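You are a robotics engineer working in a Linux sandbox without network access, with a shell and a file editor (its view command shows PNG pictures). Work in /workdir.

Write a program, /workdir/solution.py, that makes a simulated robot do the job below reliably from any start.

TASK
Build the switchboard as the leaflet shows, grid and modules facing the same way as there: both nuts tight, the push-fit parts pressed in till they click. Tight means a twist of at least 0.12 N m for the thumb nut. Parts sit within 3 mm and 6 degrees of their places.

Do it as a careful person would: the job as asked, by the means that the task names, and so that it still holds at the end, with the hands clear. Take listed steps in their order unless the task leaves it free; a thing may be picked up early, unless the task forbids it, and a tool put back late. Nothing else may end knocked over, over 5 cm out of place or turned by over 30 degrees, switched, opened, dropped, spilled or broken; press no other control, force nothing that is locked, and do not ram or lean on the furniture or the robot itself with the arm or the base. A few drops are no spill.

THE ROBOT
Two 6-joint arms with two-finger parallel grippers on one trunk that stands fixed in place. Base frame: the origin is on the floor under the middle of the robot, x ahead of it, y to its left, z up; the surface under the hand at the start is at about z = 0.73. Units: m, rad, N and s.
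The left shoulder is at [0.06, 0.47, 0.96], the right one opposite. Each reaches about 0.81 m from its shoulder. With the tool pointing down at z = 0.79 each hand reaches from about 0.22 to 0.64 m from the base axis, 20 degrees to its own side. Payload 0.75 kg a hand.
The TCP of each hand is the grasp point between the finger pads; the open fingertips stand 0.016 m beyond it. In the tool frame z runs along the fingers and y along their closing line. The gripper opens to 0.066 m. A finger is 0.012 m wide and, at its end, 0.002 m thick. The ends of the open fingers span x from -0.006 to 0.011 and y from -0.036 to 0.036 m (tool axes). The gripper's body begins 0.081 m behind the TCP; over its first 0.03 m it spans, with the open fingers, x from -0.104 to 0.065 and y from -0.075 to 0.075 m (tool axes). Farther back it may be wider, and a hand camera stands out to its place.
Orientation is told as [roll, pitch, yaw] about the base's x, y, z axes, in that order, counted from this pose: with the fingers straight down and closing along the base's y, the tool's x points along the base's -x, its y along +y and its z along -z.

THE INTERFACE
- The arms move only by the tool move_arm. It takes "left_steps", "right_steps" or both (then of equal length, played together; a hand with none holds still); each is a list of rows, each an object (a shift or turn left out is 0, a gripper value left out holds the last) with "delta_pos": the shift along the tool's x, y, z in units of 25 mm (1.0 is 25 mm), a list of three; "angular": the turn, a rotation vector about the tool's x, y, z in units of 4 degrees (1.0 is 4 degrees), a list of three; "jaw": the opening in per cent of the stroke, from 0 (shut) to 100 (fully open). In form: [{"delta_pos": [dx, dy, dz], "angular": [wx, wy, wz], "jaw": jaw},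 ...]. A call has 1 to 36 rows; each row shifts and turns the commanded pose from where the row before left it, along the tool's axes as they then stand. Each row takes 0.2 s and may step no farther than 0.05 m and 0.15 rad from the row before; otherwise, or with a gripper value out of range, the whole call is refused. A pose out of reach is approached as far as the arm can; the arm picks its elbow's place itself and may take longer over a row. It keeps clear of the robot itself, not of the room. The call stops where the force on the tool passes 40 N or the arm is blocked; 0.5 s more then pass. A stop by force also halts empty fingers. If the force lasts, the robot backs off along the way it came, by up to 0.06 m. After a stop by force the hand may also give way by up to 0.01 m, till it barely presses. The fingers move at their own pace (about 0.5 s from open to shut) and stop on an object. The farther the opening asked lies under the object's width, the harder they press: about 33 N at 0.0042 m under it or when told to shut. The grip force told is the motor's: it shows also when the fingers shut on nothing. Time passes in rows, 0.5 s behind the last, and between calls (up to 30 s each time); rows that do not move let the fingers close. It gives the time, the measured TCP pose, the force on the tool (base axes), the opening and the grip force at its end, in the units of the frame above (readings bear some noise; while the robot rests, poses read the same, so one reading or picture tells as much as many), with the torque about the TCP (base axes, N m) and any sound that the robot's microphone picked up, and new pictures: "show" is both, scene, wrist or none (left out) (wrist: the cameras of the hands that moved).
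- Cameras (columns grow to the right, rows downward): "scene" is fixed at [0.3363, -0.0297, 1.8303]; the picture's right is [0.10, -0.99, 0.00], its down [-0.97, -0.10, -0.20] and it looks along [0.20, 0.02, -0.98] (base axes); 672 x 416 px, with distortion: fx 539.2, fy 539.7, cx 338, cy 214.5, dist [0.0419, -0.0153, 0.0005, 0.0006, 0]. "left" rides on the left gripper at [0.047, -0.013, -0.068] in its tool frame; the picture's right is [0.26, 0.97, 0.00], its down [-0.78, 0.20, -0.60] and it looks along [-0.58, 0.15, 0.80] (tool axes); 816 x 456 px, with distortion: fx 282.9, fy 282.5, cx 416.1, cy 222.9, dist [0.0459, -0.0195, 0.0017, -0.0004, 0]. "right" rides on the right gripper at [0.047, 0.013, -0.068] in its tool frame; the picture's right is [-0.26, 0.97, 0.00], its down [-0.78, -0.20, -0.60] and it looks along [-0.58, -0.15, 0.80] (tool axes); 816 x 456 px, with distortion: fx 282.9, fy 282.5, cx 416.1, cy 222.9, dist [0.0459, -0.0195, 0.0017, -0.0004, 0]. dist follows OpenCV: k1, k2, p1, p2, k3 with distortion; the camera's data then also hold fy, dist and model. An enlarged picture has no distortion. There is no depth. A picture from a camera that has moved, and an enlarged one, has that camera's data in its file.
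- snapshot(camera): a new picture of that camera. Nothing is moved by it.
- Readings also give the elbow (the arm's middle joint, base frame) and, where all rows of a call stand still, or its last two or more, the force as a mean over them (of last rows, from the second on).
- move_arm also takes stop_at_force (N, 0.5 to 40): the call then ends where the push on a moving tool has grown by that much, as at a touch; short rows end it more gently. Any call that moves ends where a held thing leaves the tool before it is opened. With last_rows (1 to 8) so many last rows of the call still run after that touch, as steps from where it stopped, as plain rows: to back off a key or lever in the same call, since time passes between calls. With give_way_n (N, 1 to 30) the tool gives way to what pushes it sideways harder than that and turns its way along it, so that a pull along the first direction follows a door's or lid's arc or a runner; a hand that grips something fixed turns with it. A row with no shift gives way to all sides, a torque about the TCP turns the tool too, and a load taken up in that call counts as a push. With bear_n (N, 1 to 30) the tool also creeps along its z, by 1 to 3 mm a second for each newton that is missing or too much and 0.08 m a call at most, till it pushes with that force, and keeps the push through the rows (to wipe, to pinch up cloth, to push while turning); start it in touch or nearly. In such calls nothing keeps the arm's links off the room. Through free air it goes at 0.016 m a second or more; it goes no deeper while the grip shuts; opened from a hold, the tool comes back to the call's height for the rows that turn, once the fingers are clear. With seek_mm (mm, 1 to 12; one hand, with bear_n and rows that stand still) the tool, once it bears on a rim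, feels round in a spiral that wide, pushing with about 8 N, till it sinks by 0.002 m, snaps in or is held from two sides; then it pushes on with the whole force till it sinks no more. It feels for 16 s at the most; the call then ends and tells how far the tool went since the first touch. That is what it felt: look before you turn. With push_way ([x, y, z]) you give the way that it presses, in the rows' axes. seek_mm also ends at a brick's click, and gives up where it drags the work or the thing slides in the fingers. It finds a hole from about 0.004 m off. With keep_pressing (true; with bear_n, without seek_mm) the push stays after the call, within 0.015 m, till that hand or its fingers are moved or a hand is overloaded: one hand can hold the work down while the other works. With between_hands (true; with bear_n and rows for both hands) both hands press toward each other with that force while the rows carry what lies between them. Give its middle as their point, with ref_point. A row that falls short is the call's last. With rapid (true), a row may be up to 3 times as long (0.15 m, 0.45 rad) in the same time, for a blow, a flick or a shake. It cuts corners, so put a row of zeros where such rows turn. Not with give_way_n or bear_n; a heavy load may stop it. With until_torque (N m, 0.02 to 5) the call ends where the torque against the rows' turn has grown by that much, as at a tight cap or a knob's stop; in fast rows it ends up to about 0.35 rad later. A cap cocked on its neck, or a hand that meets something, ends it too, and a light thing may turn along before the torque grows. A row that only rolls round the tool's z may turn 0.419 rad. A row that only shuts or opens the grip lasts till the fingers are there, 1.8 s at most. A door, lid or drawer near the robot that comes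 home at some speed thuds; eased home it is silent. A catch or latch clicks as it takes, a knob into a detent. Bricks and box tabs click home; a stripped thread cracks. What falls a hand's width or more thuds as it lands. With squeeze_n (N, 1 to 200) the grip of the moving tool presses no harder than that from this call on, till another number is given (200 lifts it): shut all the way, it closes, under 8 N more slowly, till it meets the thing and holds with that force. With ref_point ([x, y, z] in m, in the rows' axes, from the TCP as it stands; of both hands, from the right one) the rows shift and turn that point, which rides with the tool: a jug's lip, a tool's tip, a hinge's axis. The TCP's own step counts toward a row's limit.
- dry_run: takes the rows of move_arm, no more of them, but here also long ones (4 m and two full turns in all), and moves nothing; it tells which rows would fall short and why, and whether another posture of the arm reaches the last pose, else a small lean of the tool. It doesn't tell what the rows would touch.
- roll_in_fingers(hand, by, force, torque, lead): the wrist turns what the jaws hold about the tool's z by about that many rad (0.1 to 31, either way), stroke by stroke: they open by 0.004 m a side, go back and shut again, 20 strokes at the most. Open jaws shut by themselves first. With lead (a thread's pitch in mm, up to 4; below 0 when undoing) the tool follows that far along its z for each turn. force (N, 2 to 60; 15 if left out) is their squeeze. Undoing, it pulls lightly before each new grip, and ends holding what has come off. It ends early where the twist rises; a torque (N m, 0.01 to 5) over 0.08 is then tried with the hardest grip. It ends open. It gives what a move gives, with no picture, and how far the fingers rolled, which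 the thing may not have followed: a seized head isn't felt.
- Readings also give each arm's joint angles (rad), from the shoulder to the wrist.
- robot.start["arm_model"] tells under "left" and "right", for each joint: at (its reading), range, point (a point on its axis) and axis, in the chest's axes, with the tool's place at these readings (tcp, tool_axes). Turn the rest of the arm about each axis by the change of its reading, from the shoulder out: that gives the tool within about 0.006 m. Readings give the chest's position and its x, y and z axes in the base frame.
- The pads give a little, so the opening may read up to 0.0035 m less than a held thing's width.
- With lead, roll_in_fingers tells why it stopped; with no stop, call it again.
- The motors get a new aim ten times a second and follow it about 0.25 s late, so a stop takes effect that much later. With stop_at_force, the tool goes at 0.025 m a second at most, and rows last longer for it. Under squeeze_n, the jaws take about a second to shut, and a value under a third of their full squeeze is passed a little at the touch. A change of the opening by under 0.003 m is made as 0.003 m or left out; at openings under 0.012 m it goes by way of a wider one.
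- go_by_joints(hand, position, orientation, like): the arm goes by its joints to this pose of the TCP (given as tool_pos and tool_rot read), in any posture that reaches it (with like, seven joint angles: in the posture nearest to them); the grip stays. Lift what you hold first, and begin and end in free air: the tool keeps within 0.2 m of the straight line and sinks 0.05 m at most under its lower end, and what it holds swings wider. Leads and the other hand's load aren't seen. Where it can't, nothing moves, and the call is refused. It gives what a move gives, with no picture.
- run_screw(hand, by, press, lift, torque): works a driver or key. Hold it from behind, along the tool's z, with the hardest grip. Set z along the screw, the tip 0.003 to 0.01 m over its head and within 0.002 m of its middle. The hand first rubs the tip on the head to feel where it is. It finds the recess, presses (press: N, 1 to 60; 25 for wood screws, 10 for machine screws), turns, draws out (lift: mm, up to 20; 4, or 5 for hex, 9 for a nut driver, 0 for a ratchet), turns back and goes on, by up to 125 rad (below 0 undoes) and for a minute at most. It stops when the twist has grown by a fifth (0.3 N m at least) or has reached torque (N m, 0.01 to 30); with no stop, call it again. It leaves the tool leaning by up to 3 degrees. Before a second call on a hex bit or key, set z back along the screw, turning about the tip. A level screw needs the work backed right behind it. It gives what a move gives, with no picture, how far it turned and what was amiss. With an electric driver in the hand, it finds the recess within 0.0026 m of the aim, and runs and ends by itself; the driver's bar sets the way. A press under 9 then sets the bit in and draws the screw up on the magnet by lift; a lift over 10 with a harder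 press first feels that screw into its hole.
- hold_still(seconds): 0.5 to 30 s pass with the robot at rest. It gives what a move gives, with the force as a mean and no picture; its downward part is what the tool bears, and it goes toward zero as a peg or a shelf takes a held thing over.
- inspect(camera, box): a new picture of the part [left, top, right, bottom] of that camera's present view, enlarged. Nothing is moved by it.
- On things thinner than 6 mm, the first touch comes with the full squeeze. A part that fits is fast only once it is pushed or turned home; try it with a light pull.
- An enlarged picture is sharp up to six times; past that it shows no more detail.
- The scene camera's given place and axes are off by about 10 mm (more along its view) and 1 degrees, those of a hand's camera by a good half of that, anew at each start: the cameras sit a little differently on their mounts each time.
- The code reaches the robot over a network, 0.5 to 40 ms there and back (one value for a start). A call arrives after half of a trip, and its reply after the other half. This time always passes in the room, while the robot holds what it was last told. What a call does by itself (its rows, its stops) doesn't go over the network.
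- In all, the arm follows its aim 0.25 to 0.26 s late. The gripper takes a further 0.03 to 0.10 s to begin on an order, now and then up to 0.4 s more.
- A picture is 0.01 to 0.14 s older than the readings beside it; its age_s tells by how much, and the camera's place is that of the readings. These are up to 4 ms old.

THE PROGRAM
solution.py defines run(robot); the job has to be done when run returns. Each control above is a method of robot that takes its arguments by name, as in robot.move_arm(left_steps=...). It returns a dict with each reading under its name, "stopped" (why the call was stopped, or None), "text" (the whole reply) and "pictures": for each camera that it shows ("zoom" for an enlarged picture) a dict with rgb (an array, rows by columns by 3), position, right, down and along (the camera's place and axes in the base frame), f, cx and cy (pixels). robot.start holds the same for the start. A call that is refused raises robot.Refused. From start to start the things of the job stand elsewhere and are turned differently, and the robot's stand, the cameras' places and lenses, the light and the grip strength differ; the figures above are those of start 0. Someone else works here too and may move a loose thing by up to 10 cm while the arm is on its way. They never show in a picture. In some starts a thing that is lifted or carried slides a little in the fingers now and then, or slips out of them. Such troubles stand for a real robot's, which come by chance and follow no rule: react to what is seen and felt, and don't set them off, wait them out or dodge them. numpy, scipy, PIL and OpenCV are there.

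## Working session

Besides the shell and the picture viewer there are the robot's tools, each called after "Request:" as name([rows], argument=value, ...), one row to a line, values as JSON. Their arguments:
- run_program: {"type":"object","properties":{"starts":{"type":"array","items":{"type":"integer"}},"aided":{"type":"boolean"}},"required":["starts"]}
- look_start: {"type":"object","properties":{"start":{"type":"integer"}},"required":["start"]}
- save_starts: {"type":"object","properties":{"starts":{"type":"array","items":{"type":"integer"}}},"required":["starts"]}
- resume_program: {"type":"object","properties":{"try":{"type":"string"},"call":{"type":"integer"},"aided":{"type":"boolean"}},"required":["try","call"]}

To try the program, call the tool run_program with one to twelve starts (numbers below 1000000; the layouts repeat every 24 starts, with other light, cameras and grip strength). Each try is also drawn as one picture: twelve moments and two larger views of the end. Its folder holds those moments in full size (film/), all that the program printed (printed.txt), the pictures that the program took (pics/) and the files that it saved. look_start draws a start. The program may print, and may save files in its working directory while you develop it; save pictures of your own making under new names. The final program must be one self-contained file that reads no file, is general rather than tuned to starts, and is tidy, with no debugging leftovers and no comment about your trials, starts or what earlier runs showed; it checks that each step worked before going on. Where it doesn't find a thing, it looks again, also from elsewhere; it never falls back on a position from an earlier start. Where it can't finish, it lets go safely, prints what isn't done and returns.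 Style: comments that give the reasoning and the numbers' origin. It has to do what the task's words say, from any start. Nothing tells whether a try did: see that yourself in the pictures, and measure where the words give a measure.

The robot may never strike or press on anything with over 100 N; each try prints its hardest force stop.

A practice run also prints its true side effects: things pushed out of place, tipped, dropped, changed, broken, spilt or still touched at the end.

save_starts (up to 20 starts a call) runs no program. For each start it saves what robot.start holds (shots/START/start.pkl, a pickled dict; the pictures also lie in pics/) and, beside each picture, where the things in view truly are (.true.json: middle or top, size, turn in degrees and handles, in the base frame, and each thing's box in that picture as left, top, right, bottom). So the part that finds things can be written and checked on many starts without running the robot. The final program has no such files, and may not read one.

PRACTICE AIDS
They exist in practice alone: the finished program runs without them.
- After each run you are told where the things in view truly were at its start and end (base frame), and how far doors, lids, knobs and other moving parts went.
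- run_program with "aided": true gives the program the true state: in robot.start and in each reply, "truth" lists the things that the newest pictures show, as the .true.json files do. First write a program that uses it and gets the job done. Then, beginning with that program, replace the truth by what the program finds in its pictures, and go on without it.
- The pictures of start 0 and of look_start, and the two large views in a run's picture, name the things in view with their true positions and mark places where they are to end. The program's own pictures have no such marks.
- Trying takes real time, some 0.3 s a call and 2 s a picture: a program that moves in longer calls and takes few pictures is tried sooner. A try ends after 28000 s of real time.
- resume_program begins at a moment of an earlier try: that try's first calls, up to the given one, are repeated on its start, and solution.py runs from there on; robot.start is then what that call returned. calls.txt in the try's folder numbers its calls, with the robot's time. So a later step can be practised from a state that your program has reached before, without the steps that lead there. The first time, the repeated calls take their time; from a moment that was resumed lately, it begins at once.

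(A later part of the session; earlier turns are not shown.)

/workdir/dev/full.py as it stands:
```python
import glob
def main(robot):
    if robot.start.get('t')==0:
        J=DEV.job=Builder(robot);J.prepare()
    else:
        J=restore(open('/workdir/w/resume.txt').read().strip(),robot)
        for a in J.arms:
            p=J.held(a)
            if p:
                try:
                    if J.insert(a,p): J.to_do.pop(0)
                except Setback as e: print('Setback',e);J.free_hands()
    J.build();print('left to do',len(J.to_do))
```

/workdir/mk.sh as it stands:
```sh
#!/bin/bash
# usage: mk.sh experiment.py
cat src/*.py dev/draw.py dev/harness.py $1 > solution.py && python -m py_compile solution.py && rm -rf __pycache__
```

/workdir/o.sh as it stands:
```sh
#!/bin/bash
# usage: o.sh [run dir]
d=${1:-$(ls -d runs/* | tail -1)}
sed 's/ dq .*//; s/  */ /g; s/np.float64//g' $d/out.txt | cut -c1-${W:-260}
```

```bash
cd /workdir && cat src/50_grasp.py src/64_plan.py
```

```text
# --------------------------------------------------------------------------------------
# Grasps. The pads always lie flat on two faces; the tool may lean about its closing line,
# which lengthens the arm's reach without tilting the part.
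# --------------------------------------------------------------------------------------

Grasp = collections.namedtuple("Grasp", "T width opening cost")


# The rail, the bracket behind it and the hand camera (mm, tool frame), each with 5 mm to spare.
HAND_BODY = MM * np.vstack([lattice((-30, -80, -105), (38, 80, -68), 14), lattice((-115, -28, -140), (-55, 28, -90), 14),
                            lattice((35, -28, -92), (68, 28, -60), 14)])


def hand_points(gap):
    """Points on the hand's surface, in the tool's frame."""
    share = np.linspace(0, 1, 16)[:, None, None] ** 1.5
    tip = np.array([(x, y, 16) for x in (-1.2, 3.8, 8.8) for y in (0, 2)])
    root = np.array([(x, y, -44) for x in (-22, 3, 28) for y in (4, 22)])
    finger = (tip + share * (root - tip)).reshape(-1, 3) * MM + (0, gap / 2, 0)
    return np.vstack([finger, finger * (1, -1, 1), HAND_BODY])


def tool_at(tip, yaw, lean=0.0):
    R = rz(yaw) @ ry(lean) @ DOWN
    return pose(np.asarray(tip, float) - R @ TIP, R)


@functools.lru_cache(maxsize=None)
def grasps_of(kind, to_fit):
    """Grasps in the part's frame. In the case there is room for the fingers only along y."""
    size = SHAPES[kind].high - SHAPES[kind].low
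    if kind in ("nut", "knob"):
        height, ways = 3.0, [(yaw, size[0]) for yaw in range(0, 360, 30)]
    else:
        height, width = {"grid": (5.5, 14 * MM), "cover": (17.5, 24.4 * MM)}.get(kind, (20.0 if kind in MODULES else 8.0, size[1]))
        ways = [(0, width), (180, width)]
        if not to_fit and size[0] < STROKE - 5 * MM:
            ways += [(90, size[0]), (270, size[0])]
    found = []
    for (yaw, width), lean in itertools.product(ways, range(-36, 37, 6)):
        # Leaning lowers a corner of the 10 mm tip; the pad's middle, 4 mm up, stays over the part's.
        slant = np.sin(lean * DEG)
        tip = rz(yaw * DEG) @ (-4 * slant, 0, height + 3 * abs(slant)) * MM
        found.append(Grasp(tool_at(tip, yaw * DEG, lean * DEG), width, min(width + 10 * MM, STROKE), (lean / 20) ** 2 + (width > 50 * MM)))
    return found


@functools.lru_cache(maxsize=None)
def tumbling_grasps(kind):
    """Grasps from all sides. Taken leaning one way and set down leaning the other, a part is turned over."""
    shape, found = SHAPES[kind], []
    middle = 21 * MM * UP if kind in MODULES else shape.middle
    half = shape.solids[0].corners.max(0) - middle
    closings = [rz(yaw * DEG) for yaw in range(0, 360, 30 if kind in ROUND else 90)] + [rx(np.pi / 2), rx(-np.pi / 2)]
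    for closing, lean in itertools.product(closings, np.arange(0, 360, 7.5)):
        R = closing @ ry(lean * DEG) @ DOWN
        # The tips go 13 mm past the part's surface, but not beyond its middle.
        tip = middle - R[:, 2] * max(0.0, 1 / (np.abs(R[:, 2]) / half).max() - 13 * MM)
        a, b = (1 - shape.cast(tip - 3 * MM * R[:, 2] + way, -way[None])[0][0] for way in (R[:, 1], -R[:, 1]))
        if a + b < STROKE - 5 * MM:
            T = pose(tip + R[:, 1] * (a - b) / 2 - R @ TIP, R)
            found.append(Grasp(T, a + b, min(a + b + 12 * MM, STROKE), 3 + (a + b > 50 * MM)))
    return found


def sides_up(kind, grasp):
    """The directions in the part that can point up while it stands on the table in this grasp."""
    across, along = grasp.T[:3, 1], grasp.T[:3, 2]
    axes = rz(np.arctan2(across[1], across[0]) * (kind in ROUND and abs(across[2]) < 0.5)).T
    # Beyond 53 degrees of lean the hand camera would touch the table.
    return [tuple(up.round(6) + 0.0) for up in np.vstack([axes, -axes]) if abs(up @ across) < 0.3 and -up @ along > 0.6]


def short_of(T, distance):
    """The tool's pose so far back along the steepest way on which the fingers pass a part."""
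    return pose(distance * unit(UP - T[2, 1] * T[:3, 1])) @ T


# --------------------------------------------------------------------------------------
# Planning. With its tool upright an arm reaches 0.6 m from the shoulder. Case, grid and
# cover stand farther off, so they are pulled nearer, and what is in their way is moved first.
# --------------------------------------------------------------------------------------

Hold = collections.namedtuple("Hold", "cost arm grasp")
FACING = rz(-90 * DEG)  # as in the leaflet, seen from the robot
WORKPLACE = pose((0.345, 0, TABLE), FACING)  # as near as the robot's stand lets the fingers come
REACHED = 0.58  # x at which the middle of grid or cover can be gripped
# Where the fingertips go to pull a large part, and their y once they bear on it (mm, its frame). The heavy
# case is pinched by its near wall; for grid and cover the shut fingers hook behind the rib and the near strip.
HOOKS = {"case": ((0, -70, 22), -71), "grid": ((0, 25, 7.5), 14), "cover": ((0, -32, 11), -49)}
HAND_CORNERS = np.insert(hand_points(STROKE), 3, 1, axis=1)[ConvexHull(hand_points(STROKE)).vertices]
SPOTS = lattice((0.29, -0.5, TABLE), (0.57, 0.48, TABLE), 0.02)


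def strain(arm, T):
    """A cost for holding the tool at T (a pose or an array of them) and over it; infinite where the arm cannot."""
    q, margin = arm.angles_for(T), arm.margin(T)
    x, _, z, _ = np.moveaxis(T @ HAND_CORNERS.T, -2, 0)
    wrist = T[..., :3, 3] - HAND * T[..., :3, 2]
    # The robot's stand reaches to x = 0.165 and 0.105 m above the table; the nearer wall is at y = 0.61.
    clear = ((x > 0.185) | (z > TABLE + 0.125)).all(-1) & (wrist[..., 0] > 0.215) & (np.abs(wrist[..., 1]) < 0.52)
    can = clear & (margin > 0) & (arm.margin(raised(T, 0.06)) > -0.15)
    return np.where(can, 6 * np.maximum(0, 0.3 - margin) + 0.3 * q[..., 3] ** 2 + 0.05 * q[..., 5] ** 2, np.inf)


def crowding(T, gap, bodies):
    """A cost for how near the open hand comes to bodies, table and walls; infinite where it touches."""
    points = apply(T, hand_points(gap))
    spare = room(points, bodies)
    if spare < 1 * MM or points[:, 2].min() < TABLE or np.abs(points[:, 1]).max() > 0.59:
        return np.inf
    return max(0.0, 1 - spare / (4 * MM))


def turns_of(kind, T):
    """The poses in which a part lies as at T."""
    return np.array([T @ pose(R=rz(a * DEG)) for a in range(0, 360, 30 if kind in ROUND else 360)])


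class Planner(Bench):
    def __init__(self, robot):
        super().__init__(robot)
        self.to_do, self.setbacks, self.dice = list(STEPS), 0, np.random.default_rng(0)

    def whim(self, *size):
        """A random cost that grows with the setbacks in this step, so that a retry goes another way."""
        return 0.7 * max(0, self.setbacks - 1) * self.dice.random(*size)

    def seat_of(self, part):
        """Where the part is to go, in the case's frame."""
        return next(seat for kind, seat in self.to_do if kind == part.kind)

    def holds(self, part, candidates):
        """Those of the holds in which the part can be taken where it lies, the easiest first."""
        found, bodies = [], self.bodies(part)
        for cost, arm, grasp in candidates:
            cost += strain(arm, part.T @ grasp.T) + self.whim()
            if cost < np.inf:
                found.append(Hold(cost + crowding(part.T @ grasp.T, grasp.opening, bodies), arm, grasp))
        return sorted((hold for hold in found if hold.cost < np.inf), key=lambda hold: hold.cost)

    def any_holds(self, part):
        """The holds for moving a part; those from all sides only if it is fallen or hard to get at."""
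        holds = [] if part.fallen else [Hold(g.cost, arm, g) for arm in self.arms for g in grasps_of(part.kind, False)]
        return self.holds(part, holds) or self.holds(part, [
            Hold(g.cost + 3 * (1 + down), arm, g) for g in tumbling_grasps(part.kind)
            for down in [(part.T @ g.T)[2, 2]] if down < -0.5 for arm in self.arms])

    def fitting_holds(self, part):
        """The holds in which the part can be put into its seat."""
        seats = turns_of(part.kind, (WORKPLACE if self.is_far(self.case) else self.case.T) @ self.seat_of(part))
        found = [Hold(grasp.cost + 1.5 * strain(arm, seats @ grasp.T).min(), arm, grasp)
                 for arm in self.arms for grasp in grasps_of(part.kind, True)]
        return sorted((hold for hold in found if hold.cost < np.inf), key=lambda hold: hold.cost)

    def is_far(self, part):
        limit = WORKPLACE[0, 3] + 0.04 if part is self.case else REACHED + 0.025
        return not part.lost and part.parent is None and part.p[0] > limit

    def haul(self, part, arm=None):
        """How a large part is pulled in: the arm, the tool's poses, and the part's pose at the end."""
        start = part.T if part.T[0, 1] > 0 else part.T @ pose(R=rz(np.pi))
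        end = WORKPLACE if part is self.case else pose((REACHED, part.p[1], TABLE), FACING)
        hook, face = HOOKS[part.kind]
        first, last = apply(start, np.array(hook) * MM), apply(end, np.array((0, face, hook[2])) * MM)
        # The case goes to the arm that faces its near wall least, for that one's pads lie flattest on it.
        arm = arm or min(self.arms, key=lambda a: (first - a.stand.p) @ start[:3, 1] if part is self.case else norm(first - a.stand.p))
        poses = []
        for share in np.linspace(0, 1, int(norm(last - first) / 0.01) + 2):
            tip = first + share * (last - first)
            out = (tip - arm.stand.p) * (1, 1, 0)
            yaw = np.arctan2(out[1], out[0])
            if part is self.case:
                yaw = arm.sign * np.pi / 2 + (1 - share) * yaw_of(start @ inv(end))
            # The tool points outward as far as it takes to keep the wrist within 0.58 m.
            lean = np.arcsin(np.clip((norm(out) - 0.578) / (HAND + TIP[2]), 0, 0.85))
            poses.append(twist_pose(np.r_[0, 0, 0, lean * unit(np.cross(out, UP))], tip) @ tool_at(tip, yaw))
        return arm, poses, end @ inv(start) @ part.T

    def lane(self, part):
        """Points that the part and the hand pass through while it is pulled in; it swings into line on the way."""
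        _, poses, end = self.haul(part)
        block = lattice(part.shape.low + (0, 0, 5 * MM), part.shape.high * (1, 1, 0) + (0, 0, 5 * MM), 0.012)
        points = [apply(pose(p, R), block) for p in np.linspace(part.p, end[:3, 3], 12) for R in (part.T[:3, :3], end[:3, :3])]
        points = np.vstack(points + [apply(T, hand_points(0)) for T in poses])
        return points[points[:, 2] < TABLE + 0.05]

    def in_the_way(self, part):
        lane = self.lane(part)
        return [other for other in self.loose() if room(lane, [other.body]) < 12 * MM]

    def next_holds(self, part, up):
        """The holds that take a part further when this side of it is up: into its seat, or onto a better side."""
        if up[2] > 0.5:
            return self.fitting_holds(part)
        return [Hold(0, arm, grasp) for grasp in tumbling_grasps(part.kind) for ups in [sides_up(part.kind, grasp)]
                if up in ups and max(other[2] for other in ups) > up[2] for arm in self.arms]

    def spot_for(self, part, holds):
        """One of the holds, and a free place to set the part down in it, from which it is easily taken further."""
        taken = [apply(T, shape.points) for shape, T in self.bodies(part)]
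        taken += [self.lane(large) for large in self.parts[:3] if self.is_far(large)]
        spare = cKDTree(np.vstack(taken)[:, :2]).query(SPOTS[:, :2])[0] - norm(part.shape.high[:2])
        spots, spare = SPOTS[spare > 0.018], spare[spare > 0.018]
        places = np.array([pose(spot, rz(angle * DEG)) for spot in spots for angle in range(0, 360, 30)]).reshape(-1, 4, 4)
        # Short ways, the scene camera's view (the middle) and room for the fingers are preferred.
        liking = 2 * norm(spots - part.p) + 2 * np.abs(spots[:, 1]) + 100 * np.maximum(0, 0.035 + 0.03 * part.fallen - spare)
        # Just beyond the case both arms can work, so that place is kept for handing parts over.
        liking += 4 * (norm(spots - WORKPLACE[:3, 3] - (0.125, 0.02, 0)) < 0.12)
        able = collections.defaultdict(list)
        for hold in holds:
            for up in sides_up(part.kind, hold.grasp):
                able[up].append(hold)
        for up in sorted(able, key=lambda up: -up[2]):
            poses, holds = places @ part.shape.lying(up), able[up][:60]
            now = np.array([hold.cost + strain(hold.arm, poses @ hold.grasp.T) for hold in holds])
            later = np.full(len(poses), 15.0)
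            for hold in self.next_holds(part, up):
                later = np.minimum(later, hold.cost + strain(hold.arm, poses @ hold.grasp.T))
            costs = now.min(0) + later + np.repeat(liking, 12) + self.whim(len(poses))
            for index in np.argsort(costs)[:200]:
                for k in np.argsort(now[:, index])[:3]:
                    grasp = holds[k].grasp
                    if now[k, index] + crowding(poses[index] @ grasp.T, grasp.opening, self.bodies(part)) < np.inf:
                        return holds[k], poses[index]
        raise Setback(f"there is no free place for the {part.kind}")
```

```bash
cd /workdir && cat src/15_parts.py && ./mk.sh dev/full.py
```

```text
# --------------------------------------------------------------------------------------
# The parts, measured in enlarged pictures (mm). Each stands on z = 0, and +y is the way
# that is up in the leaflet: where the triangles, the earth pin and the red marks point.
# --------------------------------------------------------------------------------------

# Colours as the cameras give them in middling light; only their ratios matter.
TABLE_GREY, WHITE, DARK, BLACK = (128, 138, 151), (178, 186, 196), (64, 70, 85), (38, 42, 49)
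RED, BRASS, WOOD, BROWN = (158, 52, 62), (180, 150, 60), (100, 78, 76), (115, 85, 75)
SLATE, TEAL, STEEL = (62, 70, 88), (47, 96, 120), (160, 170, 195)
# Other looks of some: the wood as it mirrors nothing, glossy things as they mirror a lamp, the table in a shadow.
LOOKS = [(WOOD, (48, 32, 20)), (WOOD, (190, 180, 190)), (BROWN, (140, 120, 115)), (DARK, (96, 104, 120)),
         (TABLE_GREY, (80, 92, 112))]

RIM, PLATE, STUD = 36, 4, 86  # the case's height, the grid's thickness, a stud's distance from the middle
LARGE, BARS = ("case", "grid", "cover"), ("red bar", "black bar")
WIDE, ROUND = ("outlet", "regulator"), ("nut", "knob")
# The leaflet's modules in its order, with the middles of their windows in the grid.
WINDOWS = [("outlet", -24.67, -35), ("outlet", 24.67, -35), ("regulator", 25.75, 35),
           ("switch", -37, 35), ("switch", -11.25, 35), ("switch", -62.75, -35), ("switch", 62.75, -35),
           ("pilot", -62.75, 35), ("fuse", 62.75, 35)]
MODULES = {kind for kind, _, _ in WINDOWS}
# The leaflet's steps: each part with its seat in the case's frame.
STEPS = [(kind, pose(np.array(place) * MM)) for kind, *place in [
    ("red bar", 0, 28, 10), ("black bar", 0, -28, 10), ("grid", 0, 0, RIM),
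    ("nut", STUD, 0, RIM + PLATE), ("nut", -STUD, 0, RIM + PLATE), *[(*window, 28) for window in WINDOWS],
    ("cover", 0, 0, RIM), ("knob", 25.75, 35, 58)]]


def triangles(y, z):
    return [prism([(x - 6.4, y), (x + 6.4, y), (x, y + 8.4)], z, z + 0.2, WHITE) for x in (-30, 30)]


def case_shape():
    solids = [box(0, 0, 204, 152, 0, 10, WOOD)] + triangles(66.7, RIM)
    for side, colour in (1, RED), (-1, BLACK):
        solids += [box(side * 91, 0, 22, 152, 0, RIM, WOOD, 0.5, 0.5), box(0, side * 71, 160, 10, 0, RIM, WOOD, 0.5, 0.5),
                   cylinder(side * STUD, 0, 4.5, RIM, 51, STEEL)]
        for wall in -1, 1:
            solids += [box(wall * 32.25, side * 28, 2.5, 14, 10, 16.5, colour),
                       box(0, side * 28 + wall * 8.25, 62, 2.5, 10, 16.5, colour)]
    return Shape(solids, 4)


def grid_shape():
    solids = [box(0, 0, 194.5, 28, 0, PLATE, SLATE), box(0, 0, 100, 14, PLATE, 14, SLATE, 0.8, 0.8)] + triangles(60, PLATE)
    for side in -1, 1:
        ends = sorted([-97.25, 97.25] + [x + way * (21.5 if kind in WIDE else 10.25)
                                         for kind, x, y in WINDOWS for way in (-1, 1) if y * side > 0])
        solids += [box((a + b) / 2, side * 35, b - a, 42, 0, PLATE, SLATE) for a, b in zip(ends[::2], ends[1::2])]
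        solids += [box(0, side * 63.5, 194.5, 15, 0, PLATE, SLATE),
                   cylinder(side * STUD, 0, 6.6, PLATE - 0.1, PLATE + 0.05, BLACK)]
    return Shape(solids, 4)


def cover_shape():
    strips, skirt = [box(0, 0, 150, 24.4, 20, 22, TEAL)], []
    for side in -1, 1:
        strips += [box(0, side * 66.3, 150, 17, 20, 22, TEAL), box(side * 87.9, 0, 25.8, 149.6, 20, 22, TEAL, 0, 3)]
        skirt += [box(side * 99.55, 0, 2.5, 149.6, 0, 20, TEAL, 0, 3), box(0, side * 73.55, 196.6, 2.5, 0, 20, TEAL)]
    # The shadows under the strips are darker than the cover, so they count as part of it.
    shadows = [Solid(strip.corners / MM * (1, 1, 0.01), BLACK) for strip in strips]
    return Shape(strips + skirt + shadows, 4)


def bar_shape(colour):
    return Shape([box(0, 0, 60, 12, 0, 15.3, colour, 0.5, 0.5)]
                 + [cylinder(12 * k, 0, 5.5, 15.3, 16.5, BRASS, 0.4) for k in range(-2, 3)], 2)


def knob_shape():
    cap = Solid([(r * np.cos(a), r * np.sin(a), z) for a in np.arange(16) * np.pi / 8 for r, z in ((11.8, 12.6), (10, 14))], BROWN)
    # The glossy side mirrors the table, so it looks as bright as the top and only the outline is of use.
    side = cylinder(0, 0, 24.9, 0, 12.6, (150, 115, 100), 0.3, taper=1.3)
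    return Shape([cap, side, cylinder(0, 0, 8, -0.05, 0.05, (60, 45, 35))], 1.5)


def module_shape(wide, *marks):
    return Shape([box(0, 0, wide, 44.2, 12, 30, WHITE, 0.5, 1.5), box(0, 0, wide - 3.2, 41.2, 0, 12, DARK, 0.5, 1), *marks], 2)


def dot(x, y, across):
    return cylinder(x, y, across, 30, 30.1, BLACK)


@functools.lru_cache(maxsize=64)
def finger_shape(gap):
    """The two fingers in the tool's frame; only their outlines near the tips are looked for."""
    solids = []
    for side in -1, 1:
        def section(z, low, high, inner, outer):
            return [(x, side * (gap / MM / 2 + y), z) for x, y in ((low, inner), (high, inner), (high, outer), (low, outer))]
        tip, waist = section(16.1, -1.15, 8.77, 0.05, 2.02), section(-30, -17.34, 18.19, 4.42, 21.53)
        solids.append(Solid(tip + waist, BLACK, list(zip(tip, waist))[:3] + [tip[:2]]))
        solids.append(Solid(waist + section(-44, -22, 22, 4.4, 28) + section(-70, -22, 30, 4.4, 34), BLACK))
    return Shape(solids, 1.5)


SHAPES = {
    "case": case_shape(),
    "grid": grid_shape(),
    "cover": cover_shape(),
    "red bar": bar_shape((140, 60, 68)),
    "black bar": bar_shape((52, 57, 68)),
    "nut": Shape([cylinder(0, 0, 15.8, 0, 10.85, BRASS, 0.6)]
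                 + [cylinder(0, 0, 7.1, z - 0.05, z + 0.05, (70, 58, 25)) for z in (0, 10.85)], 1.2),
    "knob": knob_shape(),
    "outlet": module_shape(45, dot(0, 11.1, 7.5), dot(-9.5, -7.9, 5.5), dot(9.5, -7.9, 5.5)),
    "regulator": module_shape(45, cylinder(0, 0, 6, 30, 38, (135, 148, 175), 0.8),
                              *[dot(17.5 * np.sin(k * 55 * DEG), 17.5 * np.cos(k * 55 * DEG), 2.1 + 0.4 * k)
                                for k in range(-2, 3)]),
    "switch": module_shape(22.8, box(0, 13.7, 8, 3.9, 33.9, 34.3, RED),
                           Solid([(8.5 * a, 18 * b, z) for a in (-1, 1) for b in (-1, 1) for z in (30, 32.2 + 1.6 * b)], WHITE)),
    "pilot": module_shape(22.8, box(0, 0, 13.4, 25.7, 30, 32, RED, 0.5)),
    "fuse": module_shape(22.8, box(0, 0, 13.6, 30, 30, 33, BLACK, 0.5)),
}
```

Request:
run_program(starts=[48,49,50,51,52,53,54,55], aided=true)

```text
start 48: the program ran to its end; ended at 588 s after 630 calls; force stops 0; side effects: none; picture: runs/034_start48/film.png
truly, at the start (base frame, m): switchboard case middle [0.618, -0.027, 0.755], turned -86.0 degrees; module grid middle [0.72, 0.209, 0.737], turned -91.0 degrees; red terminal bar middle [0.621, 0.185, 0.738], turned -91.0 degrees; black terminal bar middle [0.507, -0.08, 0.738], turned -78.0 degrees; thumb nut middle [0.452, -0.103, 0.735], turned -54.0 degrees; thumb nut middle [0.414, -0.075, 0.735], turned -117.0 degrees; pilot module middle [0.586, -0.262, 0.746], turned -91.0 degrees; switch module middle [0.495, 0.268, 0.747], turned -85.0 degrees; switch module middle [0.601, 0.3, 0.747], turned -117.0 degrees; fan regulator middle [0.57, -0.196, 0.749], turned -95.0 degrees; fuse module middle [0.575, -0.311, 0.746], turned -105.0 degrees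; switch module middle [0.575, 0.25, 0.747], turned -89.0 degrees; outlet module middle [0.412, 0.257, 0.745], turned -94.0 degrees; outlet module middle [0.497, 0.189, 0.745], turned -114.0 degrees; switch module middle [0.496, 0.121, 0.747], turned -99.0 degrees; regulator knob middle [0.357, -0.144, 0.737], turned -107.0 degrees
truly, at the end (base frame, m): switchboard case middle [0.353, -0.009, 0.755], turned -89.0 degrees; module grid middle [0.717, 0.205, 0.737], turned -91.0 degrees; red terminal bar middle [0.381, -0.008, 0.748], turned -89.0 degrees; black terminal bar middle [0.325, -0.01, 0.748], turned -89.0 degrees; thumb nut middle [0.453, -0.182, 0.735], turned -55.0 degrees; thumb nut middle [0.293, -0.161, 0.735], turned -177.0 degrees; pilot module middle [0.586, -0.262, 0.746], turned -91.0 degrees; switch module middle [0.45, 0.178, 0.747], turned -30.0 degrees; switch module middle [0.571, 0.38, 0.747], turned -59.0 degrees; fan regulator middle [0.57, -0.196, 0.749], turned -95.0 degrees; fuse module middle [0.575, -0.311, 0.746], turned -105.0 degrees; switch module middle [0.451, 0.338, 0.747], turned -59.0 degrees; outlet module middle [0.412, 0.257, 0.745], turned -94.0 degrees; outlet module middle [0.291, 0.238, 0.745], turned -90.0 degrees; switch module middle [0.372, 0.177, 0.747], turned -90.0 degrees; regulator knob middle [0.354, -0.181, 0.737], turned -138.0 degrees
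Setback: the left arm cannot go there.
Setback: the left arm cannot go there.
Setback: the left arm cannot go there.
Setback: the left arm cannot go there.
Setback: the left arm cannot go there.
Setback: the left arm cannot go there.
Setback: the left arm cannot go there.
Setback: the left arm cannot go there.
Setback: the left arm cannot go there.
Setback: the left arm cannot go there.
left to do 14

start 49: the program ran to its end; ended at 1414 s after 1351 calls; force stops 0; side effects: none; picture: runs/034_start49/film.png
truly, at the start (base frame, m): switchboard case middle [0.62, -0.018, 0.755], turned -80.0 degrees; module grid middle [0.709, 0.222, 0.737], turned -87.0 degrees; red terminal bar middle [0.455, 0.025, 0.738], turned -93.0 degrees; black terminal bar middle [0.48, -0.054, 0.738], turned -89.0 degrees; thumb nut middle [0.402, -0.033, 0.735], turned -102.0 degrees; thumb nut middle [0.571, -0.285, 0.735], turned -65.0 degrees; pilot module middle [0.442, -0.166, 0.746], turned -102.0 degrees; switch module middle [0.473, 0.18, 0.747], turned -92.0 degrees; switch module middle [0.522, 0.299, 0.747], turned -61.0 degrees; fan regulator middle [0.553, -0.189, 0.749], turned -92.0 degrees; fuse module middle [0.507, -0.307, 0.746], turned -97.0 degrees; switch module middle [0.576, 0.216, 0.747], turned -112.0 degrees; outlet module middle [0.399, 0.182, 0.745], turned -125.0 degrees; outlet module middle [0.444, 0.106, 0.745], turned -83.0 degrees; switch module middle [0.557, 0.13, 0.747], turned -93.0 degrees; regulator knob middle [0.481, -0.254, 0.737], turned -81.0 degrees
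truly, at the end (base frame, m): switchboard case middle [0.347, -0.007, 0.755], turned -91.0 degrees; module grid middle [0.347, -0.006, 0.773], turned -91.0 degrees; thumb nut middle [0.346, -0.093, 0.775], turned -103.0 degrees; pilot module middle [0.383, 0.056, 0.774], turned -90.0 degrees; switch module middle [0.313, 0.057, 0.775], turned -91.0 degrees; switch module middle [0.382, 0.03, 0.775], turned -91.0 degrees; fan regulator middle [0.381, -0.033, 0.777], turned -91.0 degrees; fuse module middle [0.381, -0.069, 0.775], turned -91.0 degrees; switch module middle [0.311, -0.068, 0.775], turned -91.0 degrees; outlet module middle [0.311, -0.03, 0.773], turned -91.0 degrees; outlet module middle [0.312, 0.019, 0.773], turned -91.0 degrees; switch module middle [0.382, 0.004, 0.775], turned -91.0 degrees; regulator knob middle [0.471, -0.155, 0.737], turned -79.0 degrees; cover plate middle [0.348, -0.006, 0.78], turned -91.0 degrees
Setback: the outlet slipped out of the fingers.
Setback: the black bar is not where it was.
Setback: the cover did not click.
Setback: the cover did not click.
Setback: the cover cannot be gripped where it lies.
Setback: the cover cannot be gripped where it lies.
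Setback: the cover cannot be gripped where it lies.
Setback: the cover cannot be gripped where it lies.
Setback: the cover cannot be gripped where it lies.
Setback: the cover cannot be gripped where it lies.
Setback: the cover cannot be gripped where it lies.
Setback: the cover cannot be gripped where it lies.
left to do 2

start 50: the program ran to its end; ended at 1325 s after 1357 calls; force stops 0; side effects: none; picture: runs/034_start50/film.png
truly, at the start (base frame, m): switchboard case middle [0.652, -0.022, 0.755], turned -79.0 degrees; module grid middle [0.702, 0.277, 0.737], turned -90.0 degrees; red terminal bar middle [0.505, 0.12, 0.738], turned -89.0 degrees; black terminal bar middle [0.524, -0.116, 0.738], turned -94.0 degrees; thumb nut middle [0.407, -0.042, 0.735], turned -87.0 degrees; thumb nut middle [0.373, -0.073, 0.735], turned -108.0 degrees; pilot module middle [0.59, -0.268, 0.746], turned -81.0 degrees; switch module middle [0.47, 0.214, 0.747], turned -128.0 degrees; switch module middle [0.566, 0.27, 0.747], turned -78.0 degrees; fan regulator middle [0.539, -0.195, 0.749], turned -78.0 degrees; fuse module middle [0.503, -0.33, 0.746], turned -97.0 degrees; switch module middle [0.591, 0.212, 0.747], turned -89.0 degrees; outlet module middle [0.4, 0.187, 0.745], turned -61.0 degrees; outlet module middle [0.434, 0.096, 0.745], turned -71.0 degrees; switch module middle [0.592, 0.134, 0.747], turned -119.0 degrees; regulator knob middle [0.45, -0.189, 0.737], turned -116.0 degrees
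truly, at the end (base frame, m): switchboard case middle [0.351, -0.012, 0.755], turned -90.0 degrees; module grid middle [0.352, -0.011, 0.773], turned -90.0 degrees; thumb nut middle [0.352, -0.098, 0.775], turned -98.0 degrees; pilot module middle [0.387, 0.051, 0.774], turned -90.0 degrees; switch module middle [0.387, 0.0, 0.775], turned -91.0 degrees; switch module middle [0.387, 0.025, 0.775], turned -91.0 degrees; fan regulator middle [0.387, -0.037, 0.777], turned -90.0 degrees; fuse module middle [0.387, -0.074, 0.775], turned -90.0 degrees; switch module middle [0.317, 0.051, 0.775], turned -90.0 degrees; outlet module middle [0.317, -0.036, 0.773], turned -90.0 degrees; outlet module middle [0.317, 0.013, 0.773], turned -90.0 degrees; switch module middle [0.317, -0.074, 0.775], turned -90.0 degrees; regulator knob middle [0.45, -0.189, 0.737], turned -116.0 degrees; cover plate middle [0.352, -0.009, 0.779], turned -90.0 degrees
Setback: the nut is not where it was.
Setback: the fingers did not get round the nut.
Setback: the cover did not click.
Setback: the cover did not click.
Setback: the cover cannot be gripped where it lies.
Setback: the cover cannot be gripped where it lies.
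Setback: the cover cannot be gripped where it lies.
Setback: the cover cannot be gripped where it lies.
Setback: the cover cannot be gripped where it lies.
Setback: the cover cannot be gripped where it lies.
Setback: the cover cannot be gripped where it lies.
Setback: the cover cannot be gripped where it lies.
left to do 2

start 51: the program ran to its end; ended at 1229 s after 1228 calls; force stops 0; side effects: none; picture: runs/034_start51/film.png
truly, at the start (base frame, m): switchboard case middle [0.602, 0.011, 0.755], turned -94.0 degrees; module grid middle [0.702, 0.242, 0.737], turned -93.0 degrees; red terminal bar middle [0.442, 0.054, 0.738], turned -82.0 degrees; black terminal bar middle [0.48, -0.051, 0.738], turned -65.0 degrees; thumb nut middle [0.442, -0.157, 0.735], turned -62.0 degrees; thumb nut middle [0.585, -0.287, 0.735], turned -114.0 degrees; pilot module middle [0.566, -0.234, 0.746], turned -96.0 degrees; switch module middle [0.566, 0.329, 0.747], turned -80.0 degrees; switch module middle [0.485, 0.216, 0.747], turned -67.0 degrees; fan regulator middle [0.575, -0.175, 0.749], turned -78.0 degrees; fuse module middle [0.522, -0.331, 0.746], turned -92.0 degrees; switch module middle [0.569, 0.258, 0.747], turned -109.0 degrees; outlet module middle [0.458, 0.294, 0.745], turned -83.0 degrees; outlet module middle [0.377, 0.131, 0.745], turned -125.0 degrees; switch module middle [0.556, 0.163, 0.747], turned -77.0 degrees; regulator knob middle [0.402, -0.179, 0.737], turned -97.0 degrees
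truly, at the end (base frame, m): switchboard case middle [0.357, 0.008, 0.755], turned -91.0 degrees; module grid middle [0.357, 0.009, 0.773], turned -91.0 degrees; pilot module middle [0.393, 0.07, 0.774], turned -91.0 degrees; switch module middle [0.393, 0.044, 0.775], turned -91.0 degrees; switch module middle [0.323, 0.072, 0.775], turned -91.0 degrees; fan regulator middle [0.391, -0.018, 0.777], turned -91.0 degrees; fuse module middle [0.391, -0.055, 0.775], turned -91.0 degrees; switch module middle [0.321, -0.053, 0.775], turned -92.0 degrees; outlet module middle [0.321, -0.015, 0.773], turned -92.0 degrees; outlet module middle [0.323, 0.034, 0.773], turned -92.0 degrees; switch module middle [0.392, 0.019, 0.775], turned -91.0 degrees; regulator knob middle [0.391, -0.018, 0.795], turned -69.0 degrees; cover plate middle [0.357, 0.008, 0.777], turned -91.0 degrees
Setback: the outlet slipped out of the fingers.
Setback: the outlet is not in the fingers as it should be.
left to do 0

start 52: the program ran to its end; ended at 1368 s after 1373 calls; force stops 0; side effects: none; picture: runs/034_start52/film.png
truly, at the start (base frame, m): switchboard case middle [0.625, -0.007, 0.755], turned -97.0 degrees; module grid middle [0.703, 0.224, 0.737], turned -92.0 degrees; red terminal bar middle [0.471, 0.031, 0.738], turned -67.0 degrees; black terminal bar middle [0.489, -0.053, 0.738], turned -108.0 degrees; thumb nut middle [0.412, -0.045, 0.735], turned -93.0 degrees; thumb nut middle [0.46, -0.162, 0.735], turned -67.0 degrees; pilot module middle [0.588, -0.263, 0.746], turned -98.0 degrees; switch module middle [0.568, 0.352, 0.747], turned -105.0 degrees; switch module middle [0.499, 0.223, 0.747], turned -64.0 degrees; fan regulator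 middle [0.554, -0.182, 0.749], turned -81.0 degrees; fuse module middle [0.544, -0.316, 0.746], turned -111.0 degrees; switch module middle [0.567, 0.2, 0.747], turned -116.0 degrees; outlet module middle [0.479, 0.298, 0.745], turned -121.0 degrees; outlet module middle [0.493, 0.138, 0.745], turned -78.0 degrees; switch module middle [0.559, 0.133, 0.747], turned -98.0 degrees; regulator knob middle [0.389, -0.241, 0.737], turned -82.0 degrees
truly, at the end (base frame, m): module grid middle [0.352, 0.009, 0.773], turned -89.0 degrees; pilot module middle [0.386, 0.072, 0.774], turned -89.0 degrees; switch module middle [0.318, -0.054, 0.775], turned -90.0 degrees; switch module middle [0.387, 0.046, 0.775], turned -89.0 degrees; fan regulator middle [0.387, -0.016, 0.777], turned -89.0 degrees; fuse module middle [0.388, -0.053, 0.775], turned -89.0 degrees; switch module middle [0.316, 0.071, 0.775], turned -89.0 degrees; outlet module middle [0.317, -0.016, 0.773], turned -90.0 degrees; outlet module middle [0.317, 0.033, 0.773], turned -89.0 degrees; switch module middle [0.387, 0.021, 0.775], turned -89.0 degrees; regulator knob middle [0.387, -0.016, 0.795], turned -21.0 degrees; cover plate middle [0.351, 0.008, 0.777], turned -89.0 degrees
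Setback: the red bar is not where it was.
Setback: the switch is not where it was.
left to do 0

start 53: the program ran to its end; ended at 1258 s after 1231 calls; force stops 0; side effects: none; picture: runs/034_start53/film.png
truly, at the start (base frame, m): switchboard case middle [0.636, -0.022, 0.755], turned -78.0 degrees; module grid middle [0.696, 0.213, 0.737], turned -94.0 degrees; red terminal bar middle [0.478, 0.041, 0.738], turned -129.0 degrees; black terminal bar middle [0.467, -0.038, 0.738], turned -65.0 degrees; thumb nut middle [0.434, -0.122, 0.735], turned -120.0 degrees; thumb nut middle [0.429, -0.159, 0.735], turned -66.0 degrees; pilot module middle [0.549, -0.255, 0.746], turned -95.0 degrees; switch module middle [0.615, 0.354, 0.747], turned -100.0 degrees; switch module middle [0.55, 0.257, 0.747], turned -67.0 degrees; fan regulator middle [0.544, -0.202, 0.749], turned -84.0 degrees; fuse module middle [0.546, -0.3, 0.746], turned -89.0 degrees; switch module middle [0.486, 0.111, 0.747], turned -79.0 degrees; outlet module middle [0.474, 0.301, 0.745], turned -56.0 degrees; outlet module middle [0.398, 0.19, 0.745], turned -102.0 degrees; switch module middle [0.551, 0.163, 0.747], turned -67.0 degrees; regulator knob middle [0.493, -0.284, 0.737], turned -107.0 degrees
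truly, at the end (base frame, m): switchboard case middle [0.357, -0.021, 0.755], turned -88.0 degrees; module grid middle [0.358, -0.021, 0.773], turned -88.0 degrees; thumb nut middle [0.359, -0.107, 0.775], turned -86.0 degrees; pilot module middle [0.391, 0.043, 0.774], turned -88.0 degrees; switch module middle [0.324, -0.084, 0.775], turned -89.0 degrees; switch module middle [0.392, -0.009, 0.775], turned -89.0 degrees; fan regulator middle [0.393, -0.046, 0.777], turned -88.0 degrees; fuse module middle [0.394, -0.082, 0.775], turned -88.0 degrees; switch module middle [0.392, 0.017, 0.775], turned -89.0 degrees; outlet module middle [0.322, 0.003, 0.773], turned -88.0 degrees; outlet module middle [0.323, -0.046, 0.773], turned -89.0 degrees; switch module middle [0.321, 0.041, 0.775], turned -88.0 degrees; regulator knob middle [0.393, -0.046, 0.795], turned -76.0 degrees; cover plate middle [0.357, -0.021, 0.777], turned -88.0 degrees
left to do 0

start 54: the program ran to its end; ended at 568 s after 592 calls; force stops 0; side effects: none; picture: runs/034_start54/film.png
truly, at the start (base frame, m): switchboard case middle [0.628, -0.015, 0.755], turned -85.0 degrees; module grid middle [0.72, 0.224, 0.737], turned -88.0 degrees; red terminal bar middle [0.486, 0.022, 0.738], turned -118.0 degrees; black terminal bar middle [0.45, -0.08, 0.738], turned -96.0 degrees; thumb nut middle [0.411, -0.014, 0.735], turned -85.0 degrees; thumb nut middle [0.396, -0.139, 0.735], turned -93.0 degrees; pilot module middle [0.549, -0.287, 0.746], turned -72.0 degrees; switch module middle [0.482, 0.209, 0.747], turned -89.0 degrees; switch module middle [0.569, 0.264, 0.747], turned -64.0 degrees; fan regulator middle [0.581, -0.196, 0.749], turned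 -89.0 degrees; fuse module middle [0.566, -0.338, 0.746], turned -109.0 degrees; switch module middle [0.578, 0.205, 0.747], turned -87.0 degrees; outlet module middle [0.399, 0.266, 0.745], turned -116.0 degrees; outlet module middle [0.455, 0.142, 0.745], turned -101.0 degrees; switch module middle [0.539, 0.158, 0.747], turned -84.0 degrees; regulator knob middle [0.446, -0.214, 0.737], turned -85.0 degrees
truly, at the end (base frame, m): switchboard case middle [0.351, -0.003, 0.755], turned -89.0 degrees; module grid middle [0.72, 0.224, 0.737], turned -88.0 degrees; red terminal bar middle [0.379, -0.002, 0.748], turned -89.0 degrees; black terminal bar middle [0.323, -0.003, 0.748], turned -89.0 degrees; thumb nut middle [0.389, -0.199, 0.735], turned -55.0 degrees; thumb nut middle [0.396, -0.139, 0.735], turned -93.0 degrees; pilot module middle [0.549, -0.287, 0.746], turned -72.0 degrees; switch module middle [0.449, 0.161, 0.747], turned -31.0 degrees; switch module middle [0.449, 0.342, 0.747], turned -30.0 degrees; fan regulator middle [0.581, -0.196, 0.749], turned -89.0 degrees; fuse module middle [0.566, -0.338, 0.746], turned -109.0 degrees; switch module middle [0.548, 0.42, 0.747], turned 59.0 degrees; outlet module middle [0.399, 0.266, 0.745], turned -116.0 degrees; outlet module middle [0.368, 0.181, 0.745], turned -30.0 degrees; switch module middle [0.289, 0.222, 0.747], turned 31.0 degrees; regulator knob middle [0.446, -0.214, 0.737], turned -85.0 degrees
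Setback: the switch slipped out of the fingers.
Setback: the left arm cannot go there.
Setback: the left arm cannot go there.
Setback: the left arm cannot go there.
Setback: the left arm cannot go there.
Setback: the left arm cannot go there.
Setback: the left arm cannot go there.
Setback: the left arm cannot go there.
Setback: the left arm cannot go there.
Setback: the left arm cannot go there.
left to do 14

start 55: the program ran to its end; ended at 1224 s after 1179 calls; force stops 0; side effects: none; picture: runs/034_start55/film.png
truly, at the start (base frame, m): switchboard case middle [0.615, -0.006, 0.755], turned -101.0 degrees; module grid middle [0.699, 0.273, 0.737], turned -86.0 degrees; red terminal bar middle [0.476, 0.122, 0.738], turned -92.0 degrees; black terminal bar middle [0.454, -0.048, 0.738], turned -110.0 degrees; thumb nut middle [0.437, -0.108, 0.735], turned -101.0 degrees; thumb nut middle [0.455, -0.19, 0.735], turned -123.0 degrees; pilot module middle [0.566, -0.236, 0.746], turned -88.0 degrees; switch module middle [0.462, 0.314, 0.747], turned -130.0 degrees; switch module middle [0.469, 0.248, 0.747], turned -89.0 degrees; fan regulator middle [0.569, -0.179, 0.749], turned -101.0 degrees; fuse module middle [0.528, -0.33, 0.746], turned -77.0 degrees; switch module middle [0.547, 0.197, 0.747], turned -89.0 degrees; outlet module middle [0.41, 0.186, 0.745], turned -89.0 degrees; outlet module middle [0.389, 0.124, 0.745], turned -91.0 degrees; switch module middle [0.526, 0.153, 0.747], turned -96.0 degrees; regulator knob middle [0.402, -0.171, 0.737], turned -108.0 degrees
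truly, at the end (base frame, m): switchboard case middle [0.355, 0.0, 0.755], turned -91.0 degrees; module grid middle [0.354, 0.001, 0.773], turned -91.0 degrees; thumb nut middle [0.353, -0.086, 0.775], turned -87.0 degrees; pilot module middle [0.39, 0.063, 0.774], turned -91.0 degrees; switch module middle [0.318, -0.061, 0.775], turned -91.0 degrees; switch module middle [0.32, 0.064, 0.775], turned -90.0 degrees; fan regulator middle [0.389, -0.025, 0.777], turned -91.0 degrees; fuse module middle [0.388, -0.062, 0.775], turned -91.0 degrees; switch module middle [0.39, 0.037, 0.775], turned -91.0 degrees; outlet module middle [0.319, -0.023, 0.773], turned -91.0 degrees; outlet module middle [0.32, 0.026, 0.773], turned -91.0 degrees; switch module middle [0.39, 0.011, 0.775], turned -91.0 degrees; regulator knob middle [0.389, -0.025, 0.795], turned -77.0 degrees; cover plate middle [0.355, 0.0, 0.777], turned -91.0 degrees
left to do 0
```

```bash
cd /workdir; W=220 ./o.sh runs/034_start54 | grep -n -B12 -m1 'cannot go there' | cut -c1-220; grep -n -i 'refus' runs/034_start54/calls.txt | head -3 | cut -c1-500
```

```text
474- 464 438.1 look [-0. -0. -0. 0. -0. -0.] cov:89 reg:89 pil:76 fus:91
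475- 464 438.1 ## examine switch@(550,418)
476- 465 443.9 l 8 tip [530.2 419.2 108.7] err [ 0.1 0.3 1.5 -0.4 0.2 0.1] F [-3.6 1.3 -0.6] Tz 0.01 gap 65.8
477- 466 443.9 look [-0. 0. -0. 0. 0. 0.] gri:67
478- 466 443.9 adopt switch [550. 419. 747.] up [0. 0. 1.]
479- 466 443.9 look [ 0. 0. -0.1 0. -0. 0. ] gri:67 swi:88
480- 467 443.9 AUDIT []
481- 467 443.9 ===== advance 2 grid
482- 467 443.9 ## pull_in grid@(722,223)
483- 468 447.5 l 14 tip [747.2 224.2 57.3] err [-0.3 -0.3 -0.2 -0.1 0.2 0.2] F [-5.3 1.5 1.2] Tz 0.02 gap 65.8
484- 469 447.5 look [ 0.1 0.1 0.1 -0. 0. 0. ] gri:75
485- 470 449.1 l 5 tip [747.2 224.3 36.5] err [-0.3 -0.1 -0.9 0.1 0.1 -0. ] F [-6.1 2.3 1.5] Tz -0.04 gap 0.0
486: 471 449.1 PRINT Setback: the left arm cannot go there.
```

```bash
cd /workdir && W=170 ./o.sh runs/034_start50 | awk '/## insert .*cover/{f=1} f' | head -60
```

```text
1221 1202.7 ## insert right cover@(584,-256)
1222 1208.1 r 23 tip [351.8 -13.2 88.5] err [ 0.1 -0.2 0.9 -0.1 -0.1 0. ] F [ 1.2 -0.1 -0.2] Tz 0.01 gap 23.2
1223 1208.1 look [ 0.1 0.3 1.4 0. -0.1 -0. ] cas:99 gri:59 cov:64 out:91 out:94 reg:79 swi:96 pil:56 fus:95 HELD [ 5.8 0.1 33.5 -0.1 6. 179.9]
1223 1208.1 REL cover [-0.3 0.4 36.5 0.1 -0.1 -0. ]
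1223 1208.1 look [-0. -0. 0.1 0. -0. 0. ] cas:99 gri:68 cov:65 out:92 out:96 reg:79 swi:95 pil:59 HELD [ 5.8 0.1 33.5 -0.1 6. 179.9]
1224 1210.2 r 4 tip [351.7 -13.9 65.2] err [ 0.1 -0.7 -1.2 -0.3 0. 0. ] F [ 0.2 0.1 -1.1] Tz 0.02 gap 23.2
1225 1210.2 look [ 0. 0. -0.1 -0. -0. 0. ] cov:69 out:82 out:96 reg:84 pil:72 fus:93 HELD [ 5.7 0.1 33.5 -0.1 6. 179.9]
1225 1210.2 REL cover [ 0.6 0.1 11.7 0. -0.3 0. ]
1228 1213.0 land r tip [351.3 -14.4 59.6] miss [-0.4 -1.1 -1.3 -0.3 0.3 0.1] F [0.6 0.1 1.1] trim [0. 0. 0. 0. 0. 0.]
1229 1213.0 look [-0. 0. -0.2 -0. 0. 0. ] cov:67 out:96 reg:84 pil:87 fus:89 HELD [ 5.8 0.2 33.4 -0.3 6.1 179.8]
1229 1213.0 REL cover [ 1.3 -0.6 6.1 -0.1 -0.3 -0. ]
1232 1215.8 land r tip [351.3 -12.4 61. ] miss [-0.5 0.8 0.2 0.3 -0.1 -0.1] F [1. 0.3 0.1] trim [ 0.2 0.6 0.9 0.2 -0.2 -0.1]
1233 1215.8 look [-0.1 0.1 -0.2 -0. 0. 0. ] cov:62 out:97 reg:82 pil:78 fus:88 HELD [ 5.7 0.3 33.5 -0.4 6.1 179.8]
1233 1215.8 REL cover [-1. -0.7 7.4 0.2 0.3 -0. ]
1236 1218.7 land r tip [352.5 -12.7 61.6] miss [ 0.4 0.6 0.7 -0. -0.1 0.1] F [0.7 0.2 0.3] trim [ 0.6 0.1 0.9 -0. -0.1 -0. ]
1237 1218.7 look [ 0. -0.1 -0.1 -0. 0. -0. ] cov:71 out:95 reg:85 pil:74 fus:94 HELD [ 5.7 0.1 33.5 -0.1 6. 179.9]
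1237 1218.7 REL cover [-0.5 0.7 8.1 -0.2 -0. 0.2]
1240 1221.5 land r tip [351.9 -14.5 59.6] miss [ 0.1 -1.2 -1.3 -0.4 0.1 0.2] F [ 0.3 -0.5 0.5] trim [ 0.3 -0.2 0.5 0. -0. -0. ]
1241 1221.5 look [-0. -0.2 -0.2 0. 0. -0. ] cov:70 out:94 reg:86 pil:87 fus:92 HELD [ 5.9 0.1 33.5 -0.1 5.9 -179.9]
1241 1221.5 REL cover [ 1.9 0.1 5.9 -0. -0.3 0.3]
1244 1224.3 land r tip [352.4 -12.7 61.2] miss [ 0.6 0.2 0.2 0.2 -0. -0.1] F [0.3 0.9 1. ] trim [ 0.3 0.7 1.5 0.3 -0.1 -0.2]
1245 1224.3 look [-0. -0. -0. -0. 0. -0.] cov:70 out:94 reg:86 pil:78 fus:91 HELD [ 5.8 0.1 33.5 -0.1 6. 180. ]
1245 1224.3 REL cover [-0.4 0.7 7.7 -0. 0.1 -0.3]
1248 1227.2 land r tip [351.1 -13.6 60.2] miss [-0.7 -0.5 -0.8 0.1 -0.1 0. ] F [0.1 0.9 0.8] trim [-0.1 0.5 1.3 0.2 -0. -0.1]
1249 1227.2 look [ 0.1 0.1 -0. 0. 0. -0. ] cov:73 out:98 reg:81 pil:66 fus:87 HELD [ 6. 0.3 33.5 -0.4 6. -180. ]
1249 1227.2 REL cover [ 0.5 -0.8 6.7 0.4 0.1 0.1]
1251 1229.3 land r tip [351.3 -11.4 60.6] miss [-0.8 1.5 1.7 0. 0. 0.1] F [-1.7 -2.6 0.1] trim [ 0.3 0.8 1.9 0.1 0. -0.1]
1252 1229.3 look [ 0. 0.1 0. -0. 0. -0. ] cov:64 out:97 reg:83 pil:77 HELD [ 6. 0.4 33.4 -0.4 6. 179.9]
1252 1229.3 REL cover [-1.6 -0.8 7.2 0. -0. -0.1]
1254 1231.2 move_arm {'squeeze_n': 200} | None | 
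1254 1231.2 r 1 tip [351.5 -11.4 60.9] err [ 0.2 -0.1 0.3 0. -0. 0. ] F [ 0. -1.5 -0.7] Tz -0.02 gap 29.3
1255 1232.8 r 5 tip [352.7 -11. 102. ] err [ 1.4 0.3 1.4 0.1 -0.3 -0. ] F [ 0.2 -0.2 -2.2] Tz -0.03 gap 29.3
1256 1233.7 r 1 tip [353. -11.3 102.1] err [ 1.8 0.1 1.5 -0. -0.3 0.1] F [-0.2 0.1 -0.9] Tz 0.02 gap 50.3
1257 1233.7 look [ 0. 0. 0.3 -0. -0. -0. ] cov:57 out:94 out:98 reg:87 swi:95 swi:96 swi:92 pil:89
1257 1233.7 look [-0. -0. 0.1 -0. -0. -0. ] cov:61 out:94 out:98 reg:88 swi:96 swi:96 swi:92 pil:89
1257 1233.7 REL cover [ 0.5 -0. 3.1 -0.2 -0.2 0.6]
1257 1233.7 TRUTH cover plate [0.352, -0.01, 0.779] -90.0 1 [0.767, 0.791]
1257 1233.7 ## press cover@(351,-13)
1258 1236.2 r 5 tip [352.6 -13.7 76.6] err [ 0.9 0.1 0.8 -0.1 -0.3 -0.1] F [0.3 0.3 1.3] Tz -0.01 gap 17.3
1259 1236.2 look [ 0. -0. 0.5 0. -0. 0. ] cov:65 out:94 out:97 reg:91 swi:96 pil:88 fus:90
1259 1236.2 REL cover [ 0.4 -0.1 3.1 -0.2 -0.3 0.6]
1261 1238.3 land r tip [352.2 -13.6 64.1] miss [ 0.6 0.1 0.3 -0.1 -0.3 0. ] F [-0.2 2. 1.3] trim [0. 0. 0. 0. 0. 0.]
1263 1240.0 land r tip [351.1 -13.3 61.1] miss [-0.6 0.4 0.3 0.1 0. -0.1] F [0.1 2. 0.8] trim [-0.4 -0.1 -0.1 0. 0.2 -0. ]
1264 1240.8 r 1 tip [351.1 -13.3 61.1] err [-0.2 0.5 0.5 0.1 -0.2 -0.1] F [-0.2 0.7 1.2] Tz 0.01 gap 17.3
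1265 1241.5 r 1 tip [351. -13.2 60.7] err [-0.3 0.6 0.1 0.1 -0.2 -0.1] F [ 0.5 -0.2 6. ] Tz 0.04 gap 17.3
1266 1242.2 r 1 tip [350.9 -13.3 60.3] err [-0.3 0.5 -0.4 0.1 -0.2 -0.1] F [-2.2 -4.2 11.6] Tz -0.04 gap 17.3
1267 1242.9 r 1 tip [351. -13.3 60.2] err [-0.3 0.5 -0.4 -0.2 -0. -0.1] F [-2.6 -4.8 16.4] Tz -0.05 gap 17.3
1268 1243.7 r 1 tip [351. -13.2 60.1] err [-0.2 0.6 -0.5 -0.2 -0. -0.1] F [-2.1 -4.3 18.6] Tz 0.02 gap 17.3
1269 1244.4 r 1 tip [351. -13.2 60.1] err [-0.2 0.6 -0.5 -0.2 -0. -0.1] F [-0.6 -2.7 21.5] Tz -0.01 gap 17.3
1270 1245.1 r 1 tip [351. -13.1 60. ] err [-0.2 0.7 -0.7 -0.2 -0.2 -0.1] F [ 1.2 -0.2 28. ] Tz -0.03 gap 17.3
1271 1245.8 r 1 tip [351.1 -13.1 60. ] err [-0.1 0.7 -0.6 -0.2 -0.2 -0.1] F [ 0.5 -1.8 31.3] Tz -0.03 gap 17.3
1272 1246.6 r 1 tip [351.1 -13.1 60. ] err [-0.1 0.7 -0.6 -0.2 -0.2 -0.1] F [-1.7 -4.3 32.2] Tz -0.03 gap 17.3
1274 1248.2 r 1 tip [352.6 -12.2 66.2] err [ 1.5 0.9 1.2 -0. -0.2 -0.1] F [ 0. -1.1 -1.7] Tz 0.02 gap 17.3
1275 1249.1 move_arm {'squeeze_n': 200} | None | 
1275 1249.1 r 1 tip [352.4 -11.7 66.5] err [ 1.2 1.4 1.5 0.1 -0.1 -0.1] F [ 0.2 0.2 -2. ] Tz -0.03 gap 23.2
1276 1250.6 r 5 tip [351.9 -12.9 107.1] err [ 0.7 0.1 2. 0.2 -0.2 -0. ] F [-0.3 0.1 -2. ] Tz 0.02 gap 23.2
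1277 1251.6 r 1 tip [352. -12.2 108.1] err [ 0.8 0.9 3.1 0.3 -0.2 -0. ] F [ 1.4 1.7 -1.9] Tz -0.05 gap 50.3
1278 1251.6 look [-0. -0. 0.4 -0. 0. -0. ] cov:70 out:97 out:98 reg:89 swi:96 swi:96 swi:95 pil:87 fus:90
1278 1251.6 REL cover [-0.7 0.4 3.1 -0.4 -0.7 -0.1]
1278 1251.6 TRUTH cover plate [0.352, -0.009, 0.779] -90.0 1 [0.767, 0.791]
```

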